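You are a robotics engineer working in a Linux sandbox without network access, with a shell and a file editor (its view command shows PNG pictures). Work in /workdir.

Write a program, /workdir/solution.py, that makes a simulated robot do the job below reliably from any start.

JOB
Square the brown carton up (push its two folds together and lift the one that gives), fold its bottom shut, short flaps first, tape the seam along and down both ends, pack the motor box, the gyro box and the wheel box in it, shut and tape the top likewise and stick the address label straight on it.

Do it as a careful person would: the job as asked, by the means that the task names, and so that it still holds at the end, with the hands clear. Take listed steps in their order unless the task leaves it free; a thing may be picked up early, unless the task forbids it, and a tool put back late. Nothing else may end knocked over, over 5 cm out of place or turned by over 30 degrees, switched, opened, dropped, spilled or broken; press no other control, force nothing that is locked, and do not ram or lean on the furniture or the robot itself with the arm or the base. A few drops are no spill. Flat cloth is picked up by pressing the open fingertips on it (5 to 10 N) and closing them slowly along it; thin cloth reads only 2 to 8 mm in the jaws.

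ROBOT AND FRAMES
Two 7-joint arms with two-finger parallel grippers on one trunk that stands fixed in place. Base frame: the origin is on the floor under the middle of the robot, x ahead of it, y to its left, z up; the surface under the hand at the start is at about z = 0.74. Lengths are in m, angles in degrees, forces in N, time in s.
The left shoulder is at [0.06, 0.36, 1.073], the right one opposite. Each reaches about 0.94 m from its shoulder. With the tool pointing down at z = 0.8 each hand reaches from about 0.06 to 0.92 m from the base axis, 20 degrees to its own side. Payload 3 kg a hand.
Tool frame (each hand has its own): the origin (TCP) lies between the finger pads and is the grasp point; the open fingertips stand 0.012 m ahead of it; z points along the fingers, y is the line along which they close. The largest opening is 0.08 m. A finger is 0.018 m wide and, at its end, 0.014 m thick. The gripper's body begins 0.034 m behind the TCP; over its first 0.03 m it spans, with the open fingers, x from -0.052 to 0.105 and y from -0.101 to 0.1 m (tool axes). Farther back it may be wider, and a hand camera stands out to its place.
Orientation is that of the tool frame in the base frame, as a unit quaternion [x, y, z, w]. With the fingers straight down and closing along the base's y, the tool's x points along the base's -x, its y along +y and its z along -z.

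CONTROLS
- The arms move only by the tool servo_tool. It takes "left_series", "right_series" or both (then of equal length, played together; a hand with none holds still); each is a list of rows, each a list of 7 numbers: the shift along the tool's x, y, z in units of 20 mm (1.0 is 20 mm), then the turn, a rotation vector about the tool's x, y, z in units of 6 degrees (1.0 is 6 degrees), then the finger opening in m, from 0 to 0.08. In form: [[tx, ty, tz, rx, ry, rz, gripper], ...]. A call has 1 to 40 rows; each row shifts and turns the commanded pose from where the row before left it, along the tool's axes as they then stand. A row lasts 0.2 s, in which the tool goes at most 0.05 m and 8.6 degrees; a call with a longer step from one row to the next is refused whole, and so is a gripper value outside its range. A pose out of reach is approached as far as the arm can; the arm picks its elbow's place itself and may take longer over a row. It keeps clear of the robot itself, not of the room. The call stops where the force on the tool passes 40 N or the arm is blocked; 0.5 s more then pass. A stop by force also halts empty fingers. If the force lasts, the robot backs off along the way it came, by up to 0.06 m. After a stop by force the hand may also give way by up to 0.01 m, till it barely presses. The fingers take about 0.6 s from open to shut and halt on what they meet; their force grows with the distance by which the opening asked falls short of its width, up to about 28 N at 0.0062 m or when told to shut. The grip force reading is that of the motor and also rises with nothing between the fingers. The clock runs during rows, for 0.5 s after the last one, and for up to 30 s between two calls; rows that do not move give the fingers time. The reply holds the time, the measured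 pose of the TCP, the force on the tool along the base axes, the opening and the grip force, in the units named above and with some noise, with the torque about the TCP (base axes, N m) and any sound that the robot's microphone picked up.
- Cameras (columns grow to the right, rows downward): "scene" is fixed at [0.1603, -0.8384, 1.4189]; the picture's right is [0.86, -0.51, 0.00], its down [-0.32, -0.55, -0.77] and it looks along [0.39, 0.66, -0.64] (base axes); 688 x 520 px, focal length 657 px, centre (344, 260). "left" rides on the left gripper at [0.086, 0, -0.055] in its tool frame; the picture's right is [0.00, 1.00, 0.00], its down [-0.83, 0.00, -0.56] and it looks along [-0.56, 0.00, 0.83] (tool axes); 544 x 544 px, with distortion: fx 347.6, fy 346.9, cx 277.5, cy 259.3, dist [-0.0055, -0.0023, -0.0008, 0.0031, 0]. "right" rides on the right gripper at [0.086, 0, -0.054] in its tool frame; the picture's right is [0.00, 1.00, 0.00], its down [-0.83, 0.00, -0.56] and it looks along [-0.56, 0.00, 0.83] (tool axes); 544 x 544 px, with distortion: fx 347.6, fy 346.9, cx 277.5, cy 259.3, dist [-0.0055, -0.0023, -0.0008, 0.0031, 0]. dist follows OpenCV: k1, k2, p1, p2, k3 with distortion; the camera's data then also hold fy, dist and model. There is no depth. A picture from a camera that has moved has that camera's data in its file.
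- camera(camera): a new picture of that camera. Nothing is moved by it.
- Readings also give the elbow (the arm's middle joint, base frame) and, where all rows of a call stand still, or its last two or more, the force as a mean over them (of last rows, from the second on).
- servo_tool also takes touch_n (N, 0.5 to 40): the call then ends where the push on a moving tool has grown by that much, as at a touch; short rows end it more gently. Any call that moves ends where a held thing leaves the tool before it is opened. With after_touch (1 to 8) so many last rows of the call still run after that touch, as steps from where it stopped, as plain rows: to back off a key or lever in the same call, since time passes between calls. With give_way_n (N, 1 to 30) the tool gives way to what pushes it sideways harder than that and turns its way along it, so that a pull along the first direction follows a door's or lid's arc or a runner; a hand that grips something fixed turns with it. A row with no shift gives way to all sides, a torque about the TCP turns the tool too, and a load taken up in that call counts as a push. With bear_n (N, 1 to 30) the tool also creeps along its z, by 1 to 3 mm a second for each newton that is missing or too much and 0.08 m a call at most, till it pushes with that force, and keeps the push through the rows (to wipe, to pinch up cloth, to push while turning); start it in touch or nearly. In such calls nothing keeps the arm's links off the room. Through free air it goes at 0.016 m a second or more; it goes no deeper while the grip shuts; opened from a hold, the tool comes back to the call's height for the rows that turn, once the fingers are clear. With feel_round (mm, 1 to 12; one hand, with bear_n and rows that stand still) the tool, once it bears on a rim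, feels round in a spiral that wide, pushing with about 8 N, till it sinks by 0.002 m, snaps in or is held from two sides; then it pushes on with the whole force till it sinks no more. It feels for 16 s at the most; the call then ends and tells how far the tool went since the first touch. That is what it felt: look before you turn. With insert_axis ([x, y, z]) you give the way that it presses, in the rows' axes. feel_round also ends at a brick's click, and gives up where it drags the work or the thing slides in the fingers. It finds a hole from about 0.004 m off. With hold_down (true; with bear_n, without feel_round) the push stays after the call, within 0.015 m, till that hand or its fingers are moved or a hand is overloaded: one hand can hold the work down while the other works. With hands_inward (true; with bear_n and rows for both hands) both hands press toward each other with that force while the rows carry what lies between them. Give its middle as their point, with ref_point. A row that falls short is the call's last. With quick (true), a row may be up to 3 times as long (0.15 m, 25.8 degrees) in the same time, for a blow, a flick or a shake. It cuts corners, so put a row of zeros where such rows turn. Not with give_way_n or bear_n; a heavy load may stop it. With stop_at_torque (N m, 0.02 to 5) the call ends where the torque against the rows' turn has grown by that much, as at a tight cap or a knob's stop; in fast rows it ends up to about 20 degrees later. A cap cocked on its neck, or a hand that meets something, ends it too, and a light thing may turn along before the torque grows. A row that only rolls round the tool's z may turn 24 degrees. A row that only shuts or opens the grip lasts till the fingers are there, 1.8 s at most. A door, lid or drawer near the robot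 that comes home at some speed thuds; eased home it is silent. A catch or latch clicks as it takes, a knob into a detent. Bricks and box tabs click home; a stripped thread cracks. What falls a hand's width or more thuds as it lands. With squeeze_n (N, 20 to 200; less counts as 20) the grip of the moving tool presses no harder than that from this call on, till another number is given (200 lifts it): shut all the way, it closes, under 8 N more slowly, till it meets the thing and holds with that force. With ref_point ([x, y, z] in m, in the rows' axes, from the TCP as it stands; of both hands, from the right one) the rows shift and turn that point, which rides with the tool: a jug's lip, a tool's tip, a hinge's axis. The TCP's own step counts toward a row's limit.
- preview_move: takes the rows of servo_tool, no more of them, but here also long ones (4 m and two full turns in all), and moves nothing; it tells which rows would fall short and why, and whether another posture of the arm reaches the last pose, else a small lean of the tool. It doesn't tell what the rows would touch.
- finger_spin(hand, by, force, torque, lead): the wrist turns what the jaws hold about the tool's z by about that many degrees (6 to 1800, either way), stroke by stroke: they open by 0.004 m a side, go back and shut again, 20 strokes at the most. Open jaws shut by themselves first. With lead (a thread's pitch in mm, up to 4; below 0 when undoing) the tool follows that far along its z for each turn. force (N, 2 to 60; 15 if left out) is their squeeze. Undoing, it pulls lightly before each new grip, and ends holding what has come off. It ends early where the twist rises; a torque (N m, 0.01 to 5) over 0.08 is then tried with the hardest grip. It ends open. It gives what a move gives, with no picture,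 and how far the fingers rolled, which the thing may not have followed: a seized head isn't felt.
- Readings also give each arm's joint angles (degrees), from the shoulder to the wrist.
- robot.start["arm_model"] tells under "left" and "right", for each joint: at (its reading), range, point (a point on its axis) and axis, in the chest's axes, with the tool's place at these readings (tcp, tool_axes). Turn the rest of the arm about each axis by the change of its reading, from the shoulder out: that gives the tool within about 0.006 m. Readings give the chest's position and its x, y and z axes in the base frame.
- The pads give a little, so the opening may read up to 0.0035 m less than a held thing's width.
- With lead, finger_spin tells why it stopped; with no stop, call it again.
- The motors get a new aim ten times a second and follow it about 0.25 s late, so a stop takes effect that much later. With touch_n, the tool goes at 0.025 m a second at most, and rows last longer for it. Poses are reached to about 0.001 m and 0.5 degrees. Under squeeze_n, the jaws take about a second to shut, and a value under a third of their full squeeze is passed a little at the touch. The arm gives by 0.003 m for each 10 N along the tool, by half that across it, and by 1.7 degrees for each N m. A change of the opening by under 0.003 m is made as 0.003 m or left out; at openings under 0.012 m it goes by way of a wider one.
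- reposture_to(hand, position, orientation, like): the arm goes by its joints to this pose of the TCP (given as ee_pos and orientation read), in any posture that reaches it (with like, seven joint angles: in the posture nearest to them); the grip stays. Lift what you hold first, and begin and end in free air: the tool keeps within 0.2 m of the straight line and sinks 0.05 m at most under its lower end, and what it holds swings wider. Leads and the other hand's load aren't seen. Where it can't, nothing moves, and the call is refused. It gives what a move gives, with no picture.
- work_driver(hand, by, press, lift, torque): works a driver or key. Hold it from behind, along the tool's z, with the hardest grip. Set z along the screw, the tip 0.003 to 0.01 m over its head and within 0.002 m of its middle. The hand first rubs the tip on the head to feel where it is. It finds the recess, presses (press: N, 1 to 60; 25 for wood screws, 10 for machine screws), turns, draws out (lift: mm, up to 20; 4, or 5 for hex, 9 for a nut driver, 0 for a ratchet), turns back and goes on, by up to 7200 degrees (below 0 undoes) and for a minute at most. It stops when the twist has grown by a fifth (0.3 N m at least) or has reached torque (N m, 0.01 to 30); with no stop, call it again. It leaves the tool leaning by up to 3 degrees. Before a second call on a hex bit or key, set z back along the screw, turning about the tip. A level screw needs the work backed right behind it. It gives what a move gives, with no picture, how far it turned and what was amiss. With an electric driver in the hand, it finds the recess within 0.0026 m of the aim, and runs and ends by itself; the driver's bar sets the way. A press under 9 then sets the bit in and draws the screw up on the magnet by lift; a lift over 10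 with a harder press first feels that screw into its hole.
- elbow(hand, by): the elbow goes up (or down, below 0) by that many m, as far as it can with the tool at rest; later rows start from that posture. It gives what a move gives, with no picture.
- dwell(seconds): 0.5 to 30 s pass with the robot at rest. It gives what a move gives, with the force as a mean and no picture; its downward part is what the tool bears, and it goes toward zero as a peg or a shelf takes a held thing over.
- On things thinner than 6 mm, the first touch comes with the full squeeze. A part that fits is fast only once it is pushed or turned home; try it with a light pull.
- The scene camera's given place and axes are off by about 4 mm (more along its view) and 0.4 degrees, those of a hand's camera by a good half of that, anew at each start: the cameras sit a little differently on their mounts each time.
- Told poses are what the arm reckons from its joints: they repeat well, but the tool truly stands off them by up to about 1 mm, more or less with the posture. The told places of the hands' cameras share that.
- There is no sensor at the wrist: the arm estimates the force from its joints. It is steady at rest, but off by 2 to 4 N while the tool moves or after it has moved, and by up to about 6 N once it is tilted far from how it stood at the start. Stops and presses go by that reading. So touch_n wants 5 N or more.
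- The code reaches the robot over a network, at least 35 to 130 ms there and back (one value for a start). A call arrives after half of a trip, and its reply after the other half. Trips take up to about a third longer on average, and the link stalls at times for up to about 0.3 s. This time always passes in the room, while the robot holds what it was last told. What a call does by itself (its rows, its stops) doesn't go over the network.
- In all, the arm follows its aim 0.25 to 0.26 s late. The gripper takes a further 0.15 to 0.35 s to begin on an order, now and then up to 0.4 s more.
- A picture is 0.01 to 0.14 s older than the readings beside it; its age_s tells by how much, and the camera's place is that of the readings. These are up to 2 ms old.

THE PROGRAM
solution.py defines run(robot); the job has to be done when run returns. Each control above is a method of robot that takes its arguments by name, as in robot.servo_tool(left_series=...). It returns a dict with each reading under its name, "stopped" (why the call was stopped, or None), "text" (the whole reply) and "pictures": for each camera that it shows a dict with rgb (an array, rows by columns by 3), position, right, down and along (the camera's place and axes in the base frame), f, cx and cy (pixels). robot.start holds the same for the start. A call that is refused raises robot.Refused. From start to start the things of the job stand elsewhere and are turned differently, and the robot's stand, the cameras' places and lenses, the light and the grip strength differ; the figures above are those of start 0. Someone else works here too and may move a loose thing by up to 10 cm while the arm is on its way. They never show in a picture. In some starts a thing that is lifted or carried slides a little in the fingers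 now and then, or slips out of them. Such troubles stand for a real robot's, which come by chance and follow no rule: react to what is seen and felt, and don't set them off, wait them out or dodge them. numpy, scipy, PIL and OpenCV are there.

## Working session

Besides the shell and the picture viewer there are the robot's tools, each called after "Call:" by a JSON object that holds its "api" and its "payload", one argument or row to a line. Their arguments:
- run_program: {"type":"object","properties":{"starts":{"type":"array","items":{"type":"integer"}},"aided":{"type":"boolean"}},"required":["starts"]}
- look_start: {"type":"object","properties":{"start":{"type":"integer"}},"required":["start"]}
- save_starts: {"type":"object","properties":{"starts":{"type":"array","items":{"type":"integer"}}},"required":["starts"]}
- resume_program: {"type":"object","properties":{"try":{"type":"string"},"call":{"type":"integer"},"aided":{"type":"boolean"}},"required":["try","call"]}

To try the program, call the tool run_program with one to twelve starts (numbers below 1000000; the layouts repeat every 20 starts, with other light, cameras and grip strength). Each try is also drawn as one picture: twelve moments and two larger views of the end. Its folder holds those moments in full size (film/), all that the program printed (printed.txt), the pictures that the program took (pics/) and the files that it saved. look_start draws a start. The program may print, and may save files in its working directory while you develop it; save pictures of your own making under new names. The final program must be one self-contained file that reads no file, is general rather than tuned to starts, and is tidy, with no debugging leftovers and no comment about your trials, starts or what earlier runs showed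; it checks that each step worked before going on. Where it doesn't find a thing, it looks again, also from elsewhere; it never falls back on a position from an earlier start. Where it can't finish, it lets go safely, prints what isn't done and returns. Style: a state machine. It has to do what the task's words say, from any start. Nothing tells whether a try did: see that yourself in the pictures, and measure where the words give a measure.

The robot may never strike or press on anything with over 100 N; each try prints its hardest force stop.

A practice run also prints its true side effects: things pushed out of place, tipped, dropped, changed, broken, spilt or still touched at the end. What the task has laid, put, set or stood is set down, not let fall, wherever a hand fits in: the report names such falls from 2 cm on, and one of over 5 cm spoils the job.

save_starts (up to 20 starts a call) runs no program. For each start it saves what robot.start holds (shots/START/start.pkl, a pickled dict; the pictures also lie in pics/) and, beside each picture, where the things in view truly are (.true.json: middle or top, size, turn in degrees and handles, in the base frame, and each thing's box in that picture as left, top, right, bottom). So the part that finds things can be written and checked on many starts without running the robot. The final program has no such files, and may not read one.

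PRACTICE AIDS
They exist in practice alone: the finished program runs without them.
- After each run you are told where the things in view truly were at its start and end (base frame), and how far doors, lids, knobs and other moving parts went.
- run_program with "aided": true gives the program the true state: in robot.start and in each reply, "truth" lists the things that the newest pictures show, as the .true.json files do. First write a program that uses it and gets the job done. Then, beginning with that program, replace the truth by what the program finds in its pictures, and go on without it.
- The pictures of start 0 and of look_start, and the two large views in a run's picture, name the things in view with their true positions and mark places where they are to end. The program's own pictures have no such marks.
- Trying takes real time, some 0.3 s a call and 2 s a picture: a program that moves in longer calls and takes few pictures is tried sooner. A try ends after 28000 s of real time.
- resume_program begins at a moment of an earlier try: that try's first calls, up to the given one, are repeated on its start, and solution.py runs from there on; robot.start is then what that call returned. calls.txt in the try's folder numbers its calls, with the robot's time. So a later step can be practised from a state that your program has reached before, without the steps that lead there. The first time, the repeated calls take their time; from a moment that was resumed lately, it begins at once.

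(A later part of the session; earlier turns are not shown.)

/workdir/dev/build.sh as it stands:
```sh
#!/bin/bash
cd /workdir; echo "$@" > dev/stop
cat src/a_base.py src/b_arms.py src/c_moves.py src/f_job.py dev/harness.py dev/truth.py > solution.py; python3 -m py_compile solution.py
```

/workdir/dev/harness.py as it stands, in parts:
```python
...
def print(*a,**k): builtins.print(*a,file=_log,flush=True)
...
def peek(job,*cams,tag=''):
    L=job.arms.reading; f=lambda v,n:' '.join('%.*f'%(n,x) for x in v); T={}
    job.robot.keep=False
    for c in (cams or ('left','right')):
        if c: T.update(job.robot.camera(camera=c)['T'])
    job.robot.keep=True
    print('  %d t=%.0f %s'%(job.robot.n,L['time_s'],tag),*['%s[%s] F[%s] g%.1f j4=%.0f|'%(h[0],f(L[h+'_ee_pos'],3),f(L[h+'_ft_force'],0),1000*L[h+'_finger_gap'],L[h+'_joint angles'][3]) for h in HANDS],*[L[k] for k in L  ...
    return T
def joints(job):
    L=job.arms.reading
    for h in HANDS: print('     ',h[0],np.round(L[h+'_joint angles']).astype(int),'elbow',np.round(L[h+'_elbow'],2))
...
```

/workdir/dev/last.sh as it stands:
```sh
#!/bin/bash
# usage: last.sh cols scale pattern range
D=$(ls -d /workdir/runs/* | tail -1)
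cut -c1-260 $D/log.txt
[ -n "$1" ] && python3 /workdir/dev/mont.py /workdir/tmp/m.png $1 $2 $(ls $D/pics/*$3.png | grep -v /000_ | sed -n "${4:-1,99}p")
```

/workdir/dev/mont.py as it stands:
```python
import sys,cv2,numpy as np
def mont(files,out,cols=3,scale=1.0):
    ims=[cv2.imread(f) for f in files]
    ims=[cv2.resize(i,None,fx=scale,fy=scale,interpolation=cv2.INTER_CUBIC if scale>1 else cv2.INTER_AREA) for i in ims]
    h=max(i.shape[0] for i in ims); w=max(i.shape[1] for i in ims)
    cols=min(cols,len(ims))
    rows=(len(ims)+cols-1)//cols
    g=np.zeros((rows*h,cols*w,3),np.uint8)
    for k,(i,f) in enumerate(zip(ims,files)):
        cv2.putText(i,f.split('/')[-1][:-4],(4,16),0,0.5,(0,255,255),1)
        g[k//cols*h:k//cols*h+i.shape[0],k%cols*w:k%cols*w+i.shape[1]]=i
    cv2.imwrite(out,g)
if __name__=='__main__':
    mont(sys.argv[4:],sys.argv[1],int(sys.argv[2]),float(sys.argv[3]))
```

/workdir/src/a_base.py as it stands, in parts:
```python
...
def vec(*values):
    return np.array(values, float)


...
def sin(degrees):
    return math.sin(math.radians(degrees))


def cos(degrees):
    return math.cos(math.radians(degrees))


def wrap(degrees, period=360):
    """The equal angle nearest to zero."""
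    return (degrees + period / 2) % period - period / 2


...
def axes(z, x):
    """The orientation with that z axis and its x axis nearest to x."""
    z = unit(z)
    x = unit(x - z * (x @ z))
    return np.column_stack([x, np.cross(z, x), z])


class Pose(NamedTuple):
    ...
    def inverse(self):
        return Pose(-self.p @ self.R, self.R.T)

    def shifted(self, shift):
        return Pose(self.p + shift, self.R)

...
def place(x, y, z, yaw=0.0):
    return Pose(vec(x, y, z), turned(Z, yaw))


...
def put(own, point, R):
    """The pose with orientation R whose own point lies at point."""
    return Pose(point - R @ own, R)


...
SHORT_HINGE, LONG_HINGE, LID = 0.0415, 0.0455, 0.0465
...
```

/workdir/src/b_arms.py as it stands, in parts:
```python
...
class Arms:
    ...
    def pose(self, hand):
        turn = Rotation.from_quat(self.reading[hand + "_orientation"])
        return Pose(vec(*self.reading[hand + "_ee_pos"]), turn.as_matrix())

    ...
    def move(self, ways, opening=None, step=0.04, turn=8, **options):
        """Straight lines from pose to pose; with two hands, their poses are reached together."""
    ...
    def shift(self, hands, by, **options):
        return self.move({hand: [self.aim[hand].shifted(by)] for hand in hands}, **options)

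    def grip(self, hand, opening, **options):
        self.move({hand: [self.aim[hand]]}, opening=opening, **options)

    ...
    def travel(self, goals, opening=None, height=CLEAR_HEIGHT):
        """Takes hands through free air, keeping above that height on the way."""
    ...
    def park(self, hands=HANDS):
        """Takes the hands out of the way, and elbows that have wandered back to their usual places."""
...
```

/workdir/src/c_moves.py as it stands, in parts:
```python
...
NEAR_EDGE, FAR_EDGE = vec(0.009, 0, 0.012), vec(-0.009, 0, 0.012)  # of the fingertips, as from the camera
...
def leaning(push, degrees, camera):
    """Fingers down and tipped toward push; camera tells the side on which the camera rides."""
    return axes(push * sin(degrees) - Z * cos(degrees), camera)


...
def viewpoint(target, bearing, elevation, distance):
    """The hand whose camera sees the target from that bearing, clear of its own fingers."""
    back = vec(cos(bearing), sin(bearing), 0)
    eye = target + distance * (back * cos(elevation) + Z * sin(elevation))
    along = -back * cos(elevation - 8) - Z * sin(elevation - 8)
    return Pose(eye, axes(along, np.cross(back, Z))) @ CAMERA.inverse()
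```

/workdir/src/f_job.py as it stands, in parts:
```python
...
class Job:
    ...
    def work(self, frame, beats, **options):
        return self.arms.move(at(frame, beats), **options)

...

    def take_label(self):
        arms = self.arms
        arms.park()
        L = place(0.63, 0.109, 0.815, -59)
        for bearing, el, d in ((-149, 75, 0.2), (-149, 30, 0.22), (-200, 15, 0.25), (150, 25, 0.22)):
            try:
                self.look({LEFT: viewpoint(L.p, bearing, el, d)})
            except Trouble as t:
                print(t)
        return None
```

Call:
{"api": "resume_program", "payload": {
  "try": "040_start6",
  "call": 309,
  "aided": true
}}

```text
start 6: the program ran to its end; ended at 569 s after 10 calls; force stops 0; side effects: none; picture: runs/043_start6/film.png
truly, at the start (base frame, m): brown carton middle [0.498, -0.112, 0.742], turned -95.0 degrees; motor box middle [0.377, 0.095, 0.758], turned -157.0 degrees; brown carton inside top [0.46, -0.108, 0.811], turned -95.0 degrees; gyro box middle [0.496, 0.084, 0.753], turned 31.0 degrees; wheel box middle [0.512, 0.195, 0.755], turned -133.0 degrees; address label middle [0.63, 0.109, 0.815], turned -59.0 degrees; label feeder middle [0.663, 0.128, 0.777], turned -59.0 degrees; brown carton back wall middle [0.486, -0.246, 0.75], turned to 178.0 degrees (shut 90.0, open 0.0); brown carton right wall middle [0.483, -0.274, 0.744], turned to 2.0 degrees (shut 90.0, open 0.0); brown carton back bottom flap middle [0.407, -0.238, 0.75], turned to 0.0 degrees (shut 90.0, open 0.0); brown carton right bottom flap middle [0.408, -0.266, 0.744], turned to -0.0 degrees (shut 90.0, open 0.0); brown carton back top flap middle [0.564, -0.253, 0.75], turned to 0.0 degrees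 (shut 90.0, open 0.0); brown carton right top flap middle [0.558, -0.28, 0.744], turned to -0.0 degrees (shut 90.0, open 0.0); brown carton front bottom flap middle [0.42, -0.104, 0.742], turned to 0.0 degrees (shut 90.0, open 0.0); brown carton left wall middle [0.501, -0.084, 0.748], turned to 2.0 degrees (shut 90.0, open 0.0); brown carton front top flap middle [0.577, -0.119, 0.742], turned to 0.0 degrees (shut 90.0, open 0.0)
truly, at the end (base frame, m): brown carton middle [0.486, -0.111, 0.786], turned 13.0 degrees; address label middle [0.63, 0.109, 0.815], turned -59.0 degrees; label feeder middle [0.663, 0.128, 0.777], turned -59.0 degrees; brown carton front top flap middle [0.494, -0.144, 0.831], turned to 90.3 degrees (shut 90.0, open 0.0); brown carton back top flap middle [0.512, -0.212, 0.831], turned to 90.3 degrees (shut 90.0, open 0.0); brown carton right top flap middle [0.564, -0.165, 0.827], turned to 90.0 degrees (shut 90.0, open 0.0); brown carton left top flap middle [0.442, -0.191, 0.827], turned to 90.0 degrees (shut 90.0, open 0.0); brown carton right wall middle [0.598, -0.157, 0.786], turned to 88.3 degrees (shut 90.0, open 0.0); brown carton back wall middle [0.52, -0.245, 0.786], turned to 91.7 degrees (shut 90.0, open 0.0); new propeller middle [0.499, -0.56, 0.765], turned 0.0 degrees; red tape gun middle [0.589, -0.448, 0.769], turned -9.0 degrees; brown carton left wall middle [0.408, -0.199, 0.786], turned to 88.3 degrees (shut 90.0, open 0.0); thick washer middle [0.404, -0.652, 0.751], turned 90.0 degrees; knurled nut middle [0.404, -0.704, 0.753], turned 90.0 degrees; carton leaflet middle [0.874, -0.14, 0.873], turned -90.0 degrees
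truly, parts that move: brown carton back wall turns from 90 (shut) to 0 (open) degrees: 178 at the start, 91.7 to 178 on the way, 91.7 at the end; brown carton right wall turns from 90 (shut) to 0 (open) degrees: 2 at the start, 2 to 88.3 on the way, 88.3 at the end; brown carton back bottom flap turns from 90 (shut) to 0 (open) degrees: 0 at the start, 0 to 0 on the way, 0 at the end; brown carton right bottom flap turns from 90 (shut) to 0 (open) degrees: -0 at the start, -0 to -0 on the way, -0 at the end; brown carton back top flap turns from 90 (shut) to 0 (open) degrees: 0 at the start, 0 to 90.3 on the way, 90.3 at the end; brown carton right top flap turns from 90 (shut) to 0 (open) degrees: -0 at the start, -0 to 90 on the way, 90 at the end; brown carton front bottom flap turns from 90 (shut) to 0 (open) degrees: 0 at the start, 0 to 0 on the way, 0 at the end; brown carton left wall turns from 90 (shut) to 0 (open) degrees: 2 at the start, 2 to 88.3 on the way, 88.3 at the end
```

```bash
cd /workdir; dev/last.sh 2 1.2
```

```text
resumed /workdir/runs/040_start6/ck_309_take_label.pkl
   reposture left [-107.6, 40.6, 132.1, 142.4, -30.8, 70.5, 43.4] 551.7
   -> [16.3, -26.7, 1.2, 144.3, 0.7, 62.3, 17.1] 556.4 time_s: 556.4
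left_ee_pos: [0.4399, 0.2396, 1.0804]
left_orientation: [0.0, 1.0, -0.001, 0.0]
left_ft_force: [2.3, 0.6, 0.3]
left_ft_torque: [-0.01, 0
```

View /workdir/tmp/m.png

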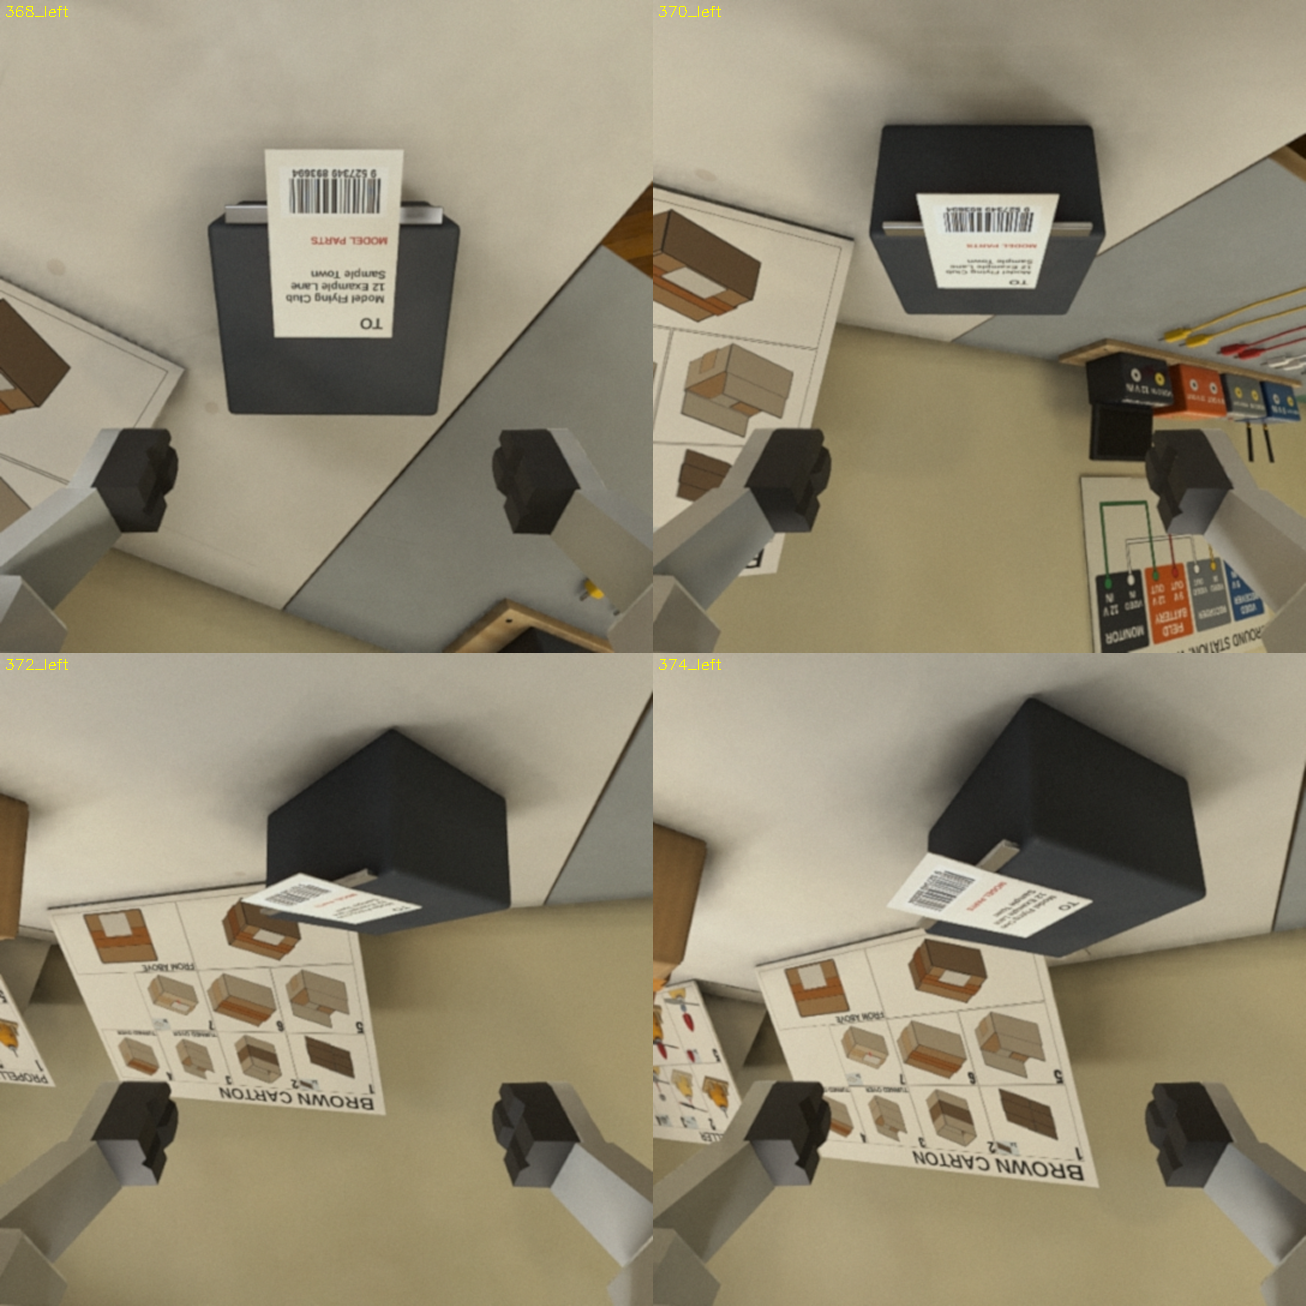

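```bash
cd /workdir; cat >> src/c_moves.py <<'E'


def label_pinch(pitch):
    """The left hand on the label's overhanging end; the label's x runs from that end to the other."""
    return Pose(vec(-0.045 + 0.007, 0, 0), axes(X * cos(pitch) - Z * sin(pitch), Y))
E
python3 - <<'E'
s=open('/workdir/src/f_job.py').read()
i=s.index('    def take_label(self):')
s=s[:i]+'''    def take_label(self):
        arms = self.arms
        arms.park()
        self.label = L = place(0.63, 0.109, 0.815, -59 + 90)
        hand = L @ label_pinch(38)
        arms.travel({LEFT: hand.shifted(L.R @ vec(-0.05, 0, 0.04)), RIGHT: viewpoint(L.p, -75, 25, 0.33)}, opening=0.03); joints(self)
        arms.move({LEFT: [hand.shifted(L.R @ vec(-0.035, 0, 0.005))]}, step=0.02); peek(self, 'right')
        arms.move({LEFT: [hand]}, step=0.006); T = peek(self, 'right', 'left'); print(T.get('address label'))
        arms.grip(LEFT, 0); T = peek(self, 'right', 'left'); print(T.get('address label'))
        arms.shift([LEFT], 0.02 * Z, step=0.005); T = peek(self, 'right'); print(T.get('address label'))
        arms.shift([LEFT], 0.03 * Z, step=0.005); T = peek(self, 'right'); print(T.get('address label'))
        arms.shift([LEFT], 0.04 * Z, step=0.005); T = peek(self, 'right', 'left'); print(T.get('address label'))
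        return self.stick_label

    def stick_label(self):
        return None
'''
open('/workdir/src/f_job.py','w').write(s)
E
dev/build.sh
```

```text
(no output)
```

Call:
{"api": "resume_program", "payload": {
  "try": "040_start6",
  "call": 309,
  "aided": true
}}

```text
start 6: the program ran to its end; ended at 573 s after 19 calls; force stops 0; side effects: parcel label is still touched; picture: runs/044_start6/film.png
truly, at the start (base frame, m): brown carton middle [0.498, -0.112, 0.742], turned -95.0 degrees; motor box middle [0.377, 0.095, 0.758], turned -157.0 degrees; brown carton inside top [0.46, -0.108, 0.811], turned -95.0 degrees; gyro box middle [0.496, 0.084, 0.753], turned 31.0 degrees; wheel box middle [0.512, 0.195, 0.755], turned -133.0 degrees; address label middle [0.63, 0.109, 0.815], turned -59.0 degrees; label feeder middle [0.663, 0.128, 0.777], turned -59.0 degrees; brown carton back wall middle [0.486, -0.246, 0.75], turned to 178.0 degrees (shut 90.0, open 0.0); brown carton right wall middle [0.483, -0.274, 0.744], turned to 2.0 degrees (shut 90.0, open 0.0); brown carton back bottom flap middle [0.407, -0.238, 0.75], turned to 0.0 degrees (shut 90.0, open 0.0); brown carton right bottom flap middle [0.408, -0.266, 0.744], turned to -0.0 degrees (shut 90.0, open 0.0); brown carton back top flap middle [0.564, -0.253, 0.75], turned to 0.0 degrees (shut 90.0, open 0.0); brown carton right top flap middle [0.558, -0.28, 0.744], turned to -0.0 degrees (shut 90.0, open 0.0); brown carton front bottom flap middle [0.42, -0.104, 0.742], turned to 0.0 degrees (shut 90.0, open 0.0); brown carton left wall middle [0.501, -0.084, 0.748], turned to 2.0 degrees (shut 90.0, open 0.0); brown carton front top flap middle [0.577, -0.119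, 0.742], turned to 0.0 degrees (shut 90.0, open 0.0)
truly, at the end (base frame, m): brown carton middle [0.486, -0.111, 0.786], turned 13.0 degrees; address label middle [0.622, 0.104, 0.877], turned -59.0 degrees; label feeder middle [0.663, 0.128, 0.777], turned -59.0 degrees; brown carton right top flap middle [0.564, -0.165, 0.827], turned to 90.0 degrees (shut 90.0, open 0.0); brown carton right wall middle [0.598, -0.157, 0.786], turned to 88.3 degrees (shut 90.0, open 0.0); brown carton front top flap middle [0.494, -0.144, 0.831], turned to 90.3 degrees (shut 90.0, open 0.0); carton leaflet middle [0.874, -0.14, 0.873], turned -90.0 degrees; brown carton back top flap middle [0.512, -0.212, 0.831], turned to 90.3 degrees (shut 90.0, open 0.0); brown carton back wall middle [0.52, -0.245, 0.786], turned to 91.7 degrees (shut 90.0, open 0.0); brown carton left top flap middle [0.442, -0.191, 0.827], turned to 90.0 degrees (shut 90.0, open 0.0); brown carton left wall middle [0.408, -0.199, 0.786], turned to 88.3 degrees (shut 90.0, open 0.0); red tape gun middle [0.589, -0.448, 0.769], turned -9.0 degrees
truly, parts that move: brown carton back wall turns from 90 (shut) to 0 (open) degrees: 178 at the start, 91.7 to 178 on the way, 91.7 at the end; brown carton right wall turns from 90 (shut) to 0 (open) degrees: 2 at the start, 2 to 88.3 on the way, 88.3 at the end; brown carton back bottom flap turns from 90 (shut) to 0 (open) degrees: 0 at the start, 0 to 0 on the way, 0 at the end; brown carton right bottom flap turns from 90 (shut) to 0 (open) degrees: -0 at the start, -0 to -0 on the way, -0 at the end; brown carton back top flap turns from 90 (shut) to 0 (open) degrees: 0 at the start, 0 to 90.3 on the way, 90.3 at the end; brown carton right top flap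 turns from 90 (shut) to 0 (open) degrees: -0 at the start, -0 to 90 on the way, 90 at the end; brown carton front bottom flap turns from 90 (shut) to 0 (open) degrees: 0 at the start, 0 to 0 on the way, 0 at the end; brown carton left wall turns from 90 (shut) to 0 (open) degrees: 2 at the start, 2 to 88.3 on the way, 88.3 at the end
```

```bash
cd /workdir; dev/last.sh 3 0.9
```

```text
resumed /workdir/runs/040_start6/ck_309_take_label.pkl
   reposture left [-107.6, 40.6, 132.1, 142.4, -30.8, 70.5, 43.4] 551.7
   -> [16.3, -26.7, 1.2, 144.3, 0.7, 62.3, 17.1] 556.4 time_s: 556.4
left_ee_pos: [0.4399, 0.2396, 1.0804]
left_orientation: [0.0, 1.0, -0.001, 0.0]
left_ft_force: [2.3, 0.6, 0.3]
left_ft_torque: [-0.01, 0
      l [ 21  27  21 124 -88  57  51] elbow [0.25 0.26 1.32]
      r [  -3   32   23   97   33   57 -108] elbow [ 0.29 -0.34  1.3 ]
  314 t=563  l[0.568 0.071 0.820] F[1 -0 -0] g30.4 j4=121| r[0.679 -0.081 0.964] F[-2 -1 -0] g30.0 j4=97|  btf=90.3 ftf=90.3 ltf=90 lw=88.3 rtf=90 | C [0.486, -0.111, 0.786] yaw 13.0 tilt 90
  317 t=565  l[0.597 0.090 0.815] F[2 2 2] g30.4 j4=119| r[0.679 -0.081 0.964] F[-2 -1 -1] g30.0 j4=97|  btf=90.3 ftf=90.3 ltf=90 lw=88.3 rtf=90 | C [0.486, -0.111, 0.786] yaw 13.0 tilt 90
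{'name': 'address label', 'centre': [0.63, 0.109, 0.815], 'size': [0.06, 0.09, 0.0], 'yaw': -59.0, 'tilt': 0, 'foot_top_z': [0.814, 0.816]}
  320 t=566  l[0.600 0.090 0.830] F[-1 8 31] g0.8 j4=119| r[0.679 -0.081 0.965] F[-2 -1 -0] g30.0 j4=97|  btf=90.3 ftf=90.3 ltf=90 lw=88.3 rtf=90 | C [0.486, -0.111, 0.786] yaw 13.0 tilt 90
{'name': 'address label', 'centre': [0.633, 0.11, 0.824], 'size': [0.06, 0.09, 0.0], 'yaw': -59.0, 'tilt': 0, 'foot_top_z': [0.815, 0.832]}
  322 t=568  l[0.598 0.090 0.834] F[3 -2 -0] g0.4 j4=120| r[0.679 -0.081 0.964] F[-2 -1 -0] g30.0 j4=97|  btf=90.3 ftf=90.3 ltf=90 lw=88.3 rtf=90 | C [0.486, -0.111, 0.786] yaw 13.0 tilt 90
{'name': 'address label', 'centre': [0.63, 0.109, 0.826], 'size': [0.06, 0.09, 0.0], 'yaw': -59.0, 'tilt': 7, 'foot_top_z': [0.815, 0.838]}
  324 t=570  l[0.598 0.090 0.865] F[2 -1 1] g0.4 j4=121| r[0.679 -0.081 0.964] F[-2 -1 -0] g30.0 j4=97|  btf=90.3 ftf=90.3 ltf=90 lw=88.3 rtf=90 | C [0.486, -0.111, 0.786] yaw 13.0 tilt 90
{'name': 'address label', 'centre': [0.626, 0.106, 0.842], 'size': [0.06, 0.09, 0.0], 'yaw': -59.0, 'tilt': 36, 'foot_top_z': [0.815, 0.868]}
  327 t=572  l[0.597 0.089 0.905] F[2 0 0] g0.4 j4=123| r[0.679 -0.081 0.964] F[-2 -1 -0] g30.0 j4=97|  btf=90.3 ftf=90.3 ltf=90 lw=88.3 rtf=90 | C [0.486, -0.111, 0.786] yaw 13.0 tilt 90
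{'name': 'address label', 'centre': [0.622, 0.104, 0.877], 'size': [0.06, 0.09, 0.0], 'yaw': -59.0, 'tilt': 44, 'foot_top_z': [0.847, 0.908]}
== stick_label call 328 t=573
      l [ 17  22  20 123 -86  52  42] elbow [0.23 0.28 1.34]
      r [  -3   32   22   97   33   57 -108] elbow [ 0.29 -0.34  1.3 ]
```

View /workdir/tmp/m.png

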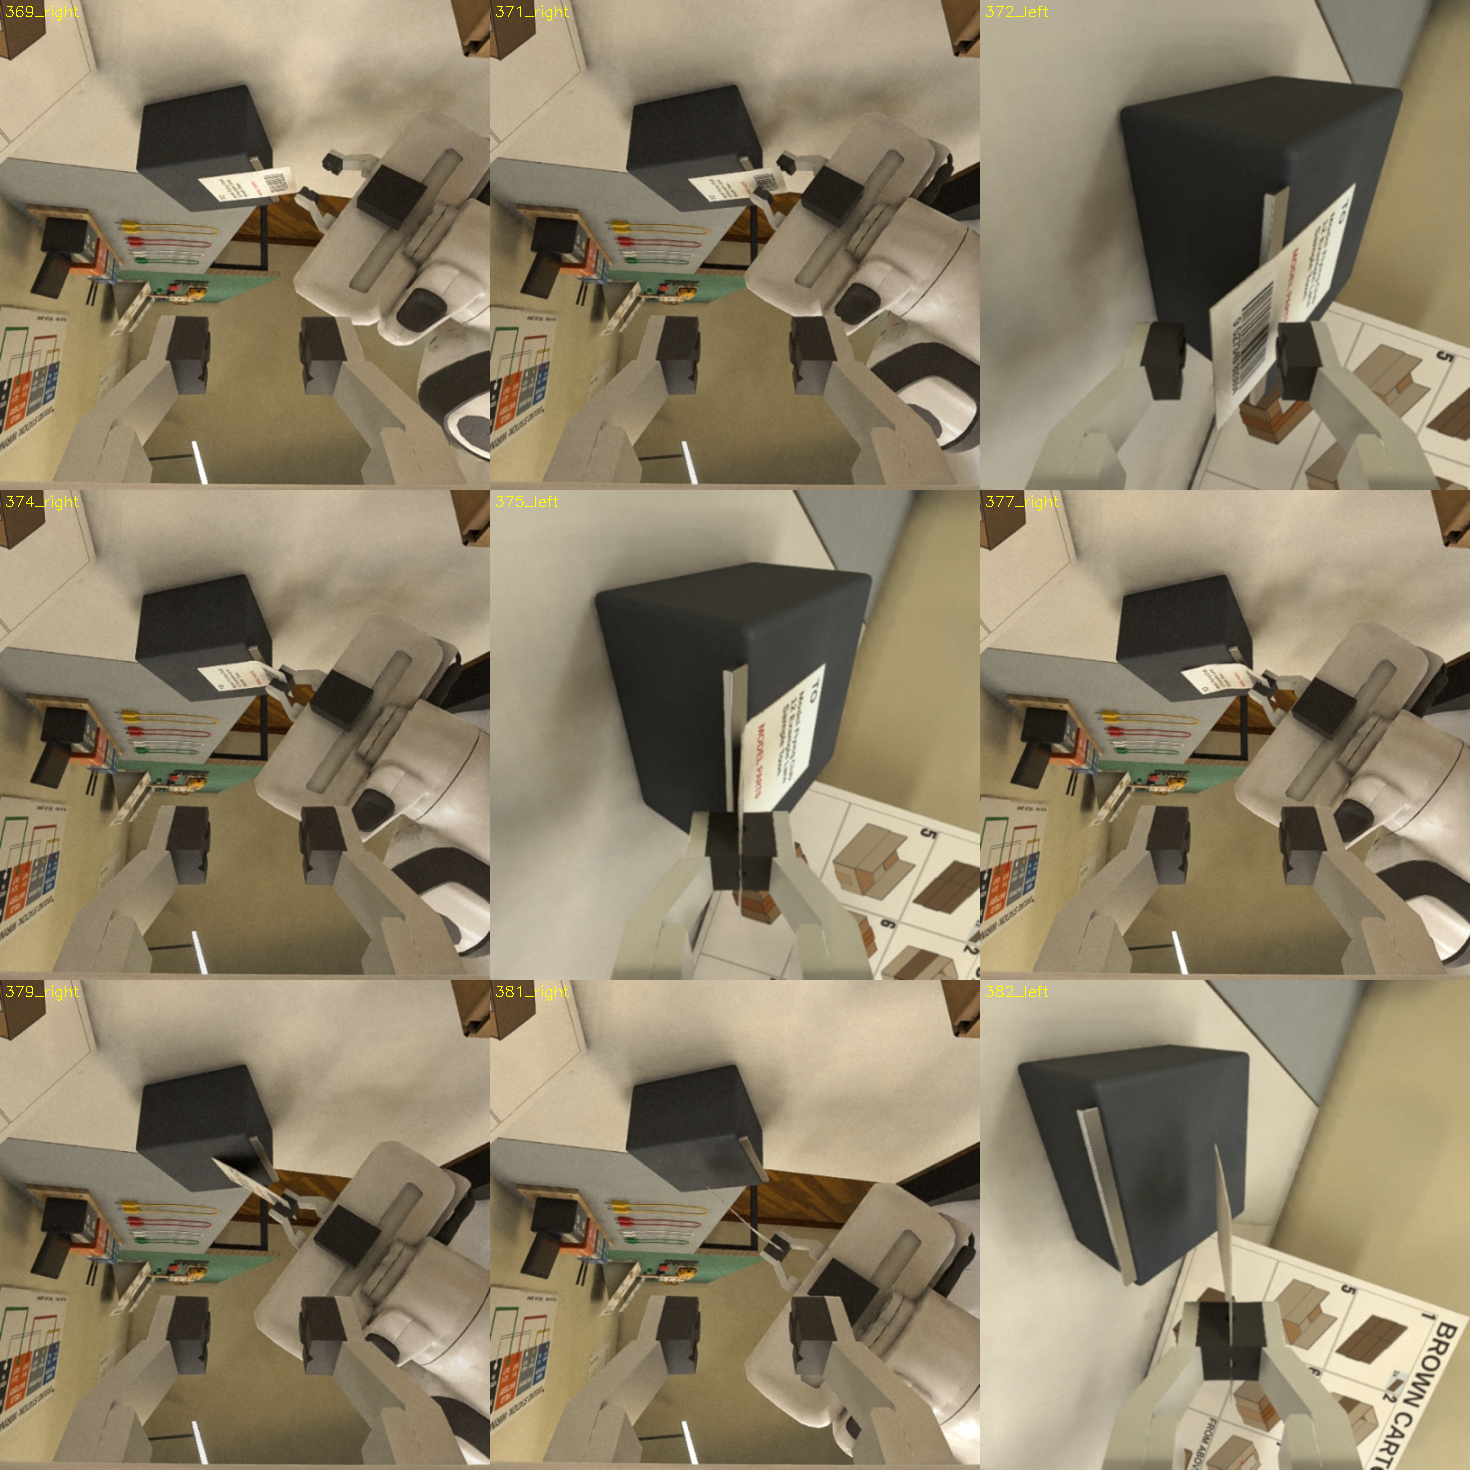

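```bash
cd /workdir; python3 - <<'E'
s=open('/workdir/src/c_moves.py').read()
i=s.index('def label_pinch')
s=s[:i]+'''def on_label(x, z, pitch):
    """The left hand holding the label by the end from which the frame's x runs."""
    return Pose(vec(x, 0, z), axes(X * cos(pitch) - Z * sin(pitch), Y))


def label_press(x, z, lean=0):
    """The right fingertips side by side on the label, leaning away from the left hand."""
    return put(NEAR_EDGE if lean else 0.012 * Z, vec(x, 0, z), leaning(-X, lean, X))
'''
open('/workdir/src/c_moves.py','w').write(s)
s=open('/workdir/src/f_job.py').read()
i=s.index('    def take_label(self):')
s=s[:i]+'''    def take_label(self):
        arms = self.arms
        arms.park()
        self.label = L = place(0.63, 0.109, 0.815, -59 + 90)
        arms.travel({LEFT: L @ on_label(-0.085, 0.04, 38), RIGHT: viewpoint(L.p, -75, 25, 0.33)}, opening=0.05); joints(self)
        self.work(L, [{LEFT: on_label(-0.07, 0.012, 38)}], step=0.02)
        self.work(L, [{LEFT: on_label(-0.034, 0.012, 38)}], step=0.006); T = peek(self, 'left'); print(T.get('address label'))
        arms.grip(LEFT, 0); T = peek(self, 'left'); print(T.get('address label'))
        self.work(L, [{LEFT: on_label(-0.03, 0.04, 38)}, {LEFT: on_label(-0.02, 0.09, 38)}], step=0.006); T = peek(self, 'right', 'left'); print(T.get('address label'), arms.pose(LEFT))
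        return self.stick_label

    def stick_label(self):
        arms = self.arms
        spot = self.carton @ place(0, 0.0355, LID)
        def say(*cams):
            T = peek(self, *cams).get('address label')
            if T: print('      label', np.round(1e3 * spot.inverse()(T['centre']), 1), wrap(T['yaw'] + 90 - spot.yaw), T['tilt'], np.round(1e3 * (vec(*T['foot_top_z']) - spot.p[2]), 1))
        arms.travel({RIGHT: viewpoint(spot.p, spot.yaw - 80, 20, 0.3)})
        arms.travel({LEFT: spot @ on_label(-0.011, 0.09, 42)}, height=1.0); joints(self); say('right')
        for x, z, pitch in ((-0.011, 0.063, 42), (-0.021, 0.05, 45), (-0.028, 0.035, 49), (-0.0314, 0.021, 52)):
            self.work(spot, [{LEFT: on_label(x, z, pitch)}], step=0.004); say('right')
        arms.travel({RIGHT: spot @ label_press(0.06, 0.05, 35)}, opening=0.02, height=1.0); joints(self)
        self.work(spot, [{RIGHT: label_press(0.03, 0.012, 35)}], step=0.01)
        self.work(spot, [{RIGHT: label_press(0.03, -0.004, 35)}], step=0.004); say('left', 'scene')
        arms.grip(LEFT, 0.008); say('left')
        self.work(spot, [{LEFT: on_label(-0.045, 0.024, 52)}], step=0.004); say('left')
        self.work(spot, [{LEFT: on_label(-0.07, 0.03, 52)}], step=0.004); say('left')
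        self.work(spot, [{LEFT: on_label(-0.12, 0.09, 52)}], step=0.02); say('left')
        self.work(spot, [{RIGHT: label_press(0.03, 0.03, 35)}], step=0.01); say('left')
        return self.press_label

    def press_label(self):
        return None
'''
open('/workdir/src/f_job.py','w').write(s)
E
dev/build.sh
```

```text
(no output)
```

Call:
{"api": "resume_program", "payload": {
  "try": "040_start6",
  "call": 309,
  "aided": true
}}

```text
start 6: the program ran to its end; ended at 600 s after 39 calls; force stops 0; side effects: none; picture: runs/045_start6/film.png
truly, at the start (base frame, m): brown carton middle [0.498, -0.112, 0.742], turned -95.0 degrees; motor box middle [0.377, 0.095, 0.758], turned -157.0 degrees; brown carton inside top [0.46, -0.108, 0.811], turned -95.0 degrees; gyro box middle [0.496, 0.084, 0.753], turned 31.0 degrees; wheel box middle [0.512, 0.195, 0.755], turned -133.0 degrees; address label middle [0.63, 0.109, 0.815], turned -59.0 degrees; label feeder middle [0.663, 0.128, 0.777], turned -59.0 degrees; brown carton back wall middle [0.486, -0.246, 0.75], turned to 178.0 degrees (shut 90.0, open 0.0); brown carton right wall middle [0.483, -0.274, 0.744], turned to 2.0 degrees (shut 90.0, open 0.0); brown carton back bottom flap middle [0.407, -0.238, 0.75], turned to 0.0 degrees (shut 90.0, open 0.0); brown carton right bottom flap middle [0.408, -0.266, 0.744], turned to -0.0 degrees (shut 90.0, open 0.0); brown carton back top flap middle [0.564, -0.253, 0.75], turned to 0.0 degrees (shut 90.0, open 0.0); brown carton right top flap middle [0.558, -0.28, 0.744], turned to -0.0 degrees (shut 90.0, open 0.0); brown carton front bottom flap middle [0.42, -0.104, 0.742], turned to 0.0 degrees (shut 90.0, open 0.0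); brown carton left wall middle [0.501, -0.084, 0.748], turned to 2.0 degrees (shut 90.0, open 0.0); brown carton front top flap middle [0.577, -0.119, 0.742], turned to 0.0 degrees (shut 90.0, open 0.0)
truly, at the end (base frame, m): brown carton middle [0.484, -0.111, 0.786], turned 13.0 degrees; address label middle [0.499, -0.143, 0.833], turned -78.0 degrees; brown carton front top flap middle [0.492, -0.145, 0.831], turned to 90.3 degrees (shut 90.0, open 0.0); brown carton right top flap middle [0.562, -0.166, 0.827], turned to 89.9 degrees (shut 90.0, open 0.0); brown carton back top flap middle [0.511, -0.212, 0.831], turned to 90.1 degrees (shut 90.0, open 0.0); brown carton left top flap middle [0.44, -0.192, 0.827], turned to 89.9 degrees (shut 90.0, open 0.0); brown carton right wall middle [0.596, -0.157, 0.786], turned to 88.3 degrees (shut 90.0, open 0.0); brown carton back wall middle [0.518, -0.246, 0.786], turned to 91.7 degrees (shut 90.0, open 0.0); brown carton left wall middle [0.407, -0.2, 0.786], turned to 88.3 degrees (shut 90.0, open 0.0); brown carton left bottom flap middle [0.44, -0.192, 0.745], turned to 89.7 degrees (shut 90.0, open 0.0); label feeder middle [0.663, 0.128, 0.777], turned -59.0 degrees; red tape gun middle [0.589, -0.448, 0.769], turned -9.0 degrees; carton leaflet middle [0.874, -0.14, 0.873], turned -90.0 degrees; new propeller middle [0.499, -0.56, 0.765], turned 0.0 degrees
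truly, parts that move: brown carton back wall turns from 90 (shut) to 0 (open) degrees: 178 at the start, 91.7 to 178 on the way, 91.7 at the end; brown carton right wall turns from 90 (shut) to 0 (open) degrees: 2 at the start, 2 to 88.3 on the way, 88.3 at the end; brown carton back bottom flap turns from 90 (shut) to 0 (open) degrees: 0 at the start, 0 to 90 on the way, 90 at the end; brown carton right bottom flap turns from 90 (shut) to 0 (open) degrees: -0 at the start, -0 to -0 on the way, -0 at the end; brown carton back top flap turns from 90 (shut) to 0 (open) degrees: 0 at the start, 0 to 90.3 on the way, 90.1 at the end; brown carton right top flap turns from 90 (shut) to 0 (open) degrees: -0 at the start, -0 to 90 on the way, 89.9 at the end; brown carton front bottom flap turns from 90 (shut) to 0 (open) degrees: 0 at the start, 0 to 0 on the way, 0 at the end; brown carton left wall turns from 90 (shut) to 0 (open) degrees: 2 at the start, 2 to 88.3 on the way, 88.3 at the end
```

```bash
cd /workdir; dev/last.sh 4 0.7 | sed 's/btf=.*//'
```

```text
resumed /workdir/runs/040_start6/ck_309_take_label.pkl
   reposture left [-107.6, 40.6, 132.1, 142.4, -30.8, 70.5, 43.4] 551.8
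   -> [16.2, -26.8, 1.3, 144.5, 0.5, 62.1, 17.1] 556.5 time_s: 556.5
left_ee_pos: [0.4399, 0.2397, 1.0802]
left_orientation: [0.0, 1.0, 0.001, 0.002]
left_ft_force: [2.0, 0.7, 0.3]
left_ft_torque: [-0.04, 
      l [ 21  27  21 124 -88  57  51] elbow [0.25 0.26 1.32]
      r [  -3   32   22   97   33   57 -108] elbow [ 0.29 -0.34  1.3 ]
  315 t=564  l[0.601 0.091 0.827] F[2 -0 0] g49.9 j4=119| r[0.679 -0.081 0.965] F[-2 0 -1] g49.9 j4=97|  
{'name': 'address label', 'centre': [0.63, 0.109, 0.815], 'size': [0.06, 0.09, 0.0], 'yaw': -59.0, 'tilt': 0, 'foot_top_z': [0.814, 0.816]}
  317 t=566  l[0.602 0.091 0.833] F[2 3 11] g0.4 j4=119| r[0.679 -0.081 0.965] F[-2 0 -1] g49.9 j4=97|  
{'name': 'address label', 'centre': [0.632, 0.11, 0.834], 'size': [0.06, 0.09, 0.0], 'yaw': -59.0, 'tilt': 38, 'foot_top_z': [0.815, 0.852]}
  320 t=570  l[0.614 0.099 0.905] F[2 -0 2] g0.4 j4=121| r[0.679 -0.081 0.964] F[-2 -0 -1] g49.9 j4=97|  
{'name': 'address label', 'centre': [0.642, 0.117, 0.875], 'size': [0.06, 0.09, 0.0], 'yaw': -59.0, 'tilt': 44, 'foot_top_z': [0.845, 0.906]} Pose(p=array([0.6139, 0.0993, 0.9053]), R=array([[-0.5174,  0.5294,  0.6723],
       [ 0.8557,  0.3185,  0.4077],
       [ 0.0017,  0.7863, -0.6179]]))
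== stick_label call 321 t=571
      l [ 16  23  19 121 -87  52  41] elbow [0.24 0.28 1.33]
      r [  -3   32   22   97   33   57 -108] elbow [ 0.29 -0.34  1.3 ]
      l [ 32  30  30 109 -80  59  34] elbow [0.23 0.21 1.31]
      r [ -22   14   16  121   36   73 -137] elbow [ 0.21 -0.4   1.36]
  324 t=576  l[0.485 -0.146 0.926] F[2 1 1] g0.4 j4=109| r[0.561 -0.312 0.956] F[-2 -0 -1] g49.9 j4=121|  bbf=90 
      label [20.9  0.4 57.5] 0.0 48 [24.5 90.5]
  326 t=579  l[0.485 -0.145 0.899] F[2 2 -1] g0.4 j4=108| r[0.562 -0.312 0.956] F[-2 0 -1] g49.9 j4=121|  bbf=90 
      label [20.9  0.4 30.5] 0.0 48 [-2.5 63.5]
  328 t=580  l[0.476 -0.148 0.885] F[2 2 0] g0.4 j4=108| r[0.562 -0.312 0.956] F[-2 0 -1] g49.9 j4=121|  bbf=90 
      label [15.8  0.5 23.5] 0.0 35 [-2.5 50.5]
  330 t=582  l[0.469 -0.149 0.870] F[2 1 1] g0.4 j4=108| r[0.562 -0.312 0.956] F[-2 0 -1] g49.9 j4=121|  bbf=90 
      label [10.7  0.6 16.5] 0.0 22 [-2.5 35.5]
  332 t=584  l[0.466 -0.150 0.858] F[3 1 5] g0.4 j4=108| r[0.562 -0.312 0.956] F[-2 -0 -1] g49.9 j4=121|  bbf=90 
      label [8.8 1.  9.5] 0.0 0 [-2.5 22.5]
      l [ 31  37  30 108 -77  53  33] elbow [0.25 0.2  1.28]
      r [  -1   35   28   97   -6   86 -162] elbow [ 0.3  -0.32  1.29]
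  337 t=591  l[0.466 -0.150 0.857] F[2 1 1] g0.4 j4=108| r[0.522 -0.137 0.848] F[-5 -4 11] g19.9 j4=106|  bbf=90 
      label [8.8 1.  9.5] 0.0 0 [-3.5 21.5]
  339 t=592  l[0.465 -0.150 0.857] F[2 1 1] g8.6 j4=108| r[0.522 -0.137 0.848] F[-5 -4 11] g19.9 j4=106|  bbf=90 
      label [6.6 0.4 7.5] 0.0 0 [-3.5 18.5]
  341 t=594  l[0.452 -0.153 0.859] F[2 0 2] g8.6 j4=109| r[0.522 -0.137 0.848] F[-5 -4 11] g19.9 j4=106|  bbf=90 
      label [ 3.5  0.1 -1.5] 0.0 0 [-3.5  0.5]
  343 t=596  l[0.427 -0.158 0.866] F[3 1 -1] g8.6 j4=111| r[0.522 -0.137 0.848] F[-4 -3 11] g19.9 j4=106|  bbf=90 
      label [ 3.5  0.1 -1.5] 0.0 0 [-3.5  0.5]
  345 t=597  l[0.378 -0.168 0.926] F[2 1 -2] g8.6 j4=114| r[0.522 -0.137 0.848] F[-4 -4 10] g19.9 j4=106|  bbf=90 
      label [ 3.5  0.1 -1.5] 0.0 0 [-3.5  0.5]
  347 t=599  l[0.379 -0.168 0.926] F[2 1 -2] g8.6 j4=114| r[0.522 -0.137 0.879] F[-2 -2 -1] g19.9 j4=106|  bbf=90 
      label [ 3.5  0.1 -2.5] 0.0 0 [-2.5 -1.5]
== press_label call 348 t=600
      l [ 34  26  36 114 -67  59  33] elbow [0.2  0.21 1.33]
      r [  -2   32   28  106   -6   80 -162] elbow [ 0.29 -0.33  1.3 ]
```

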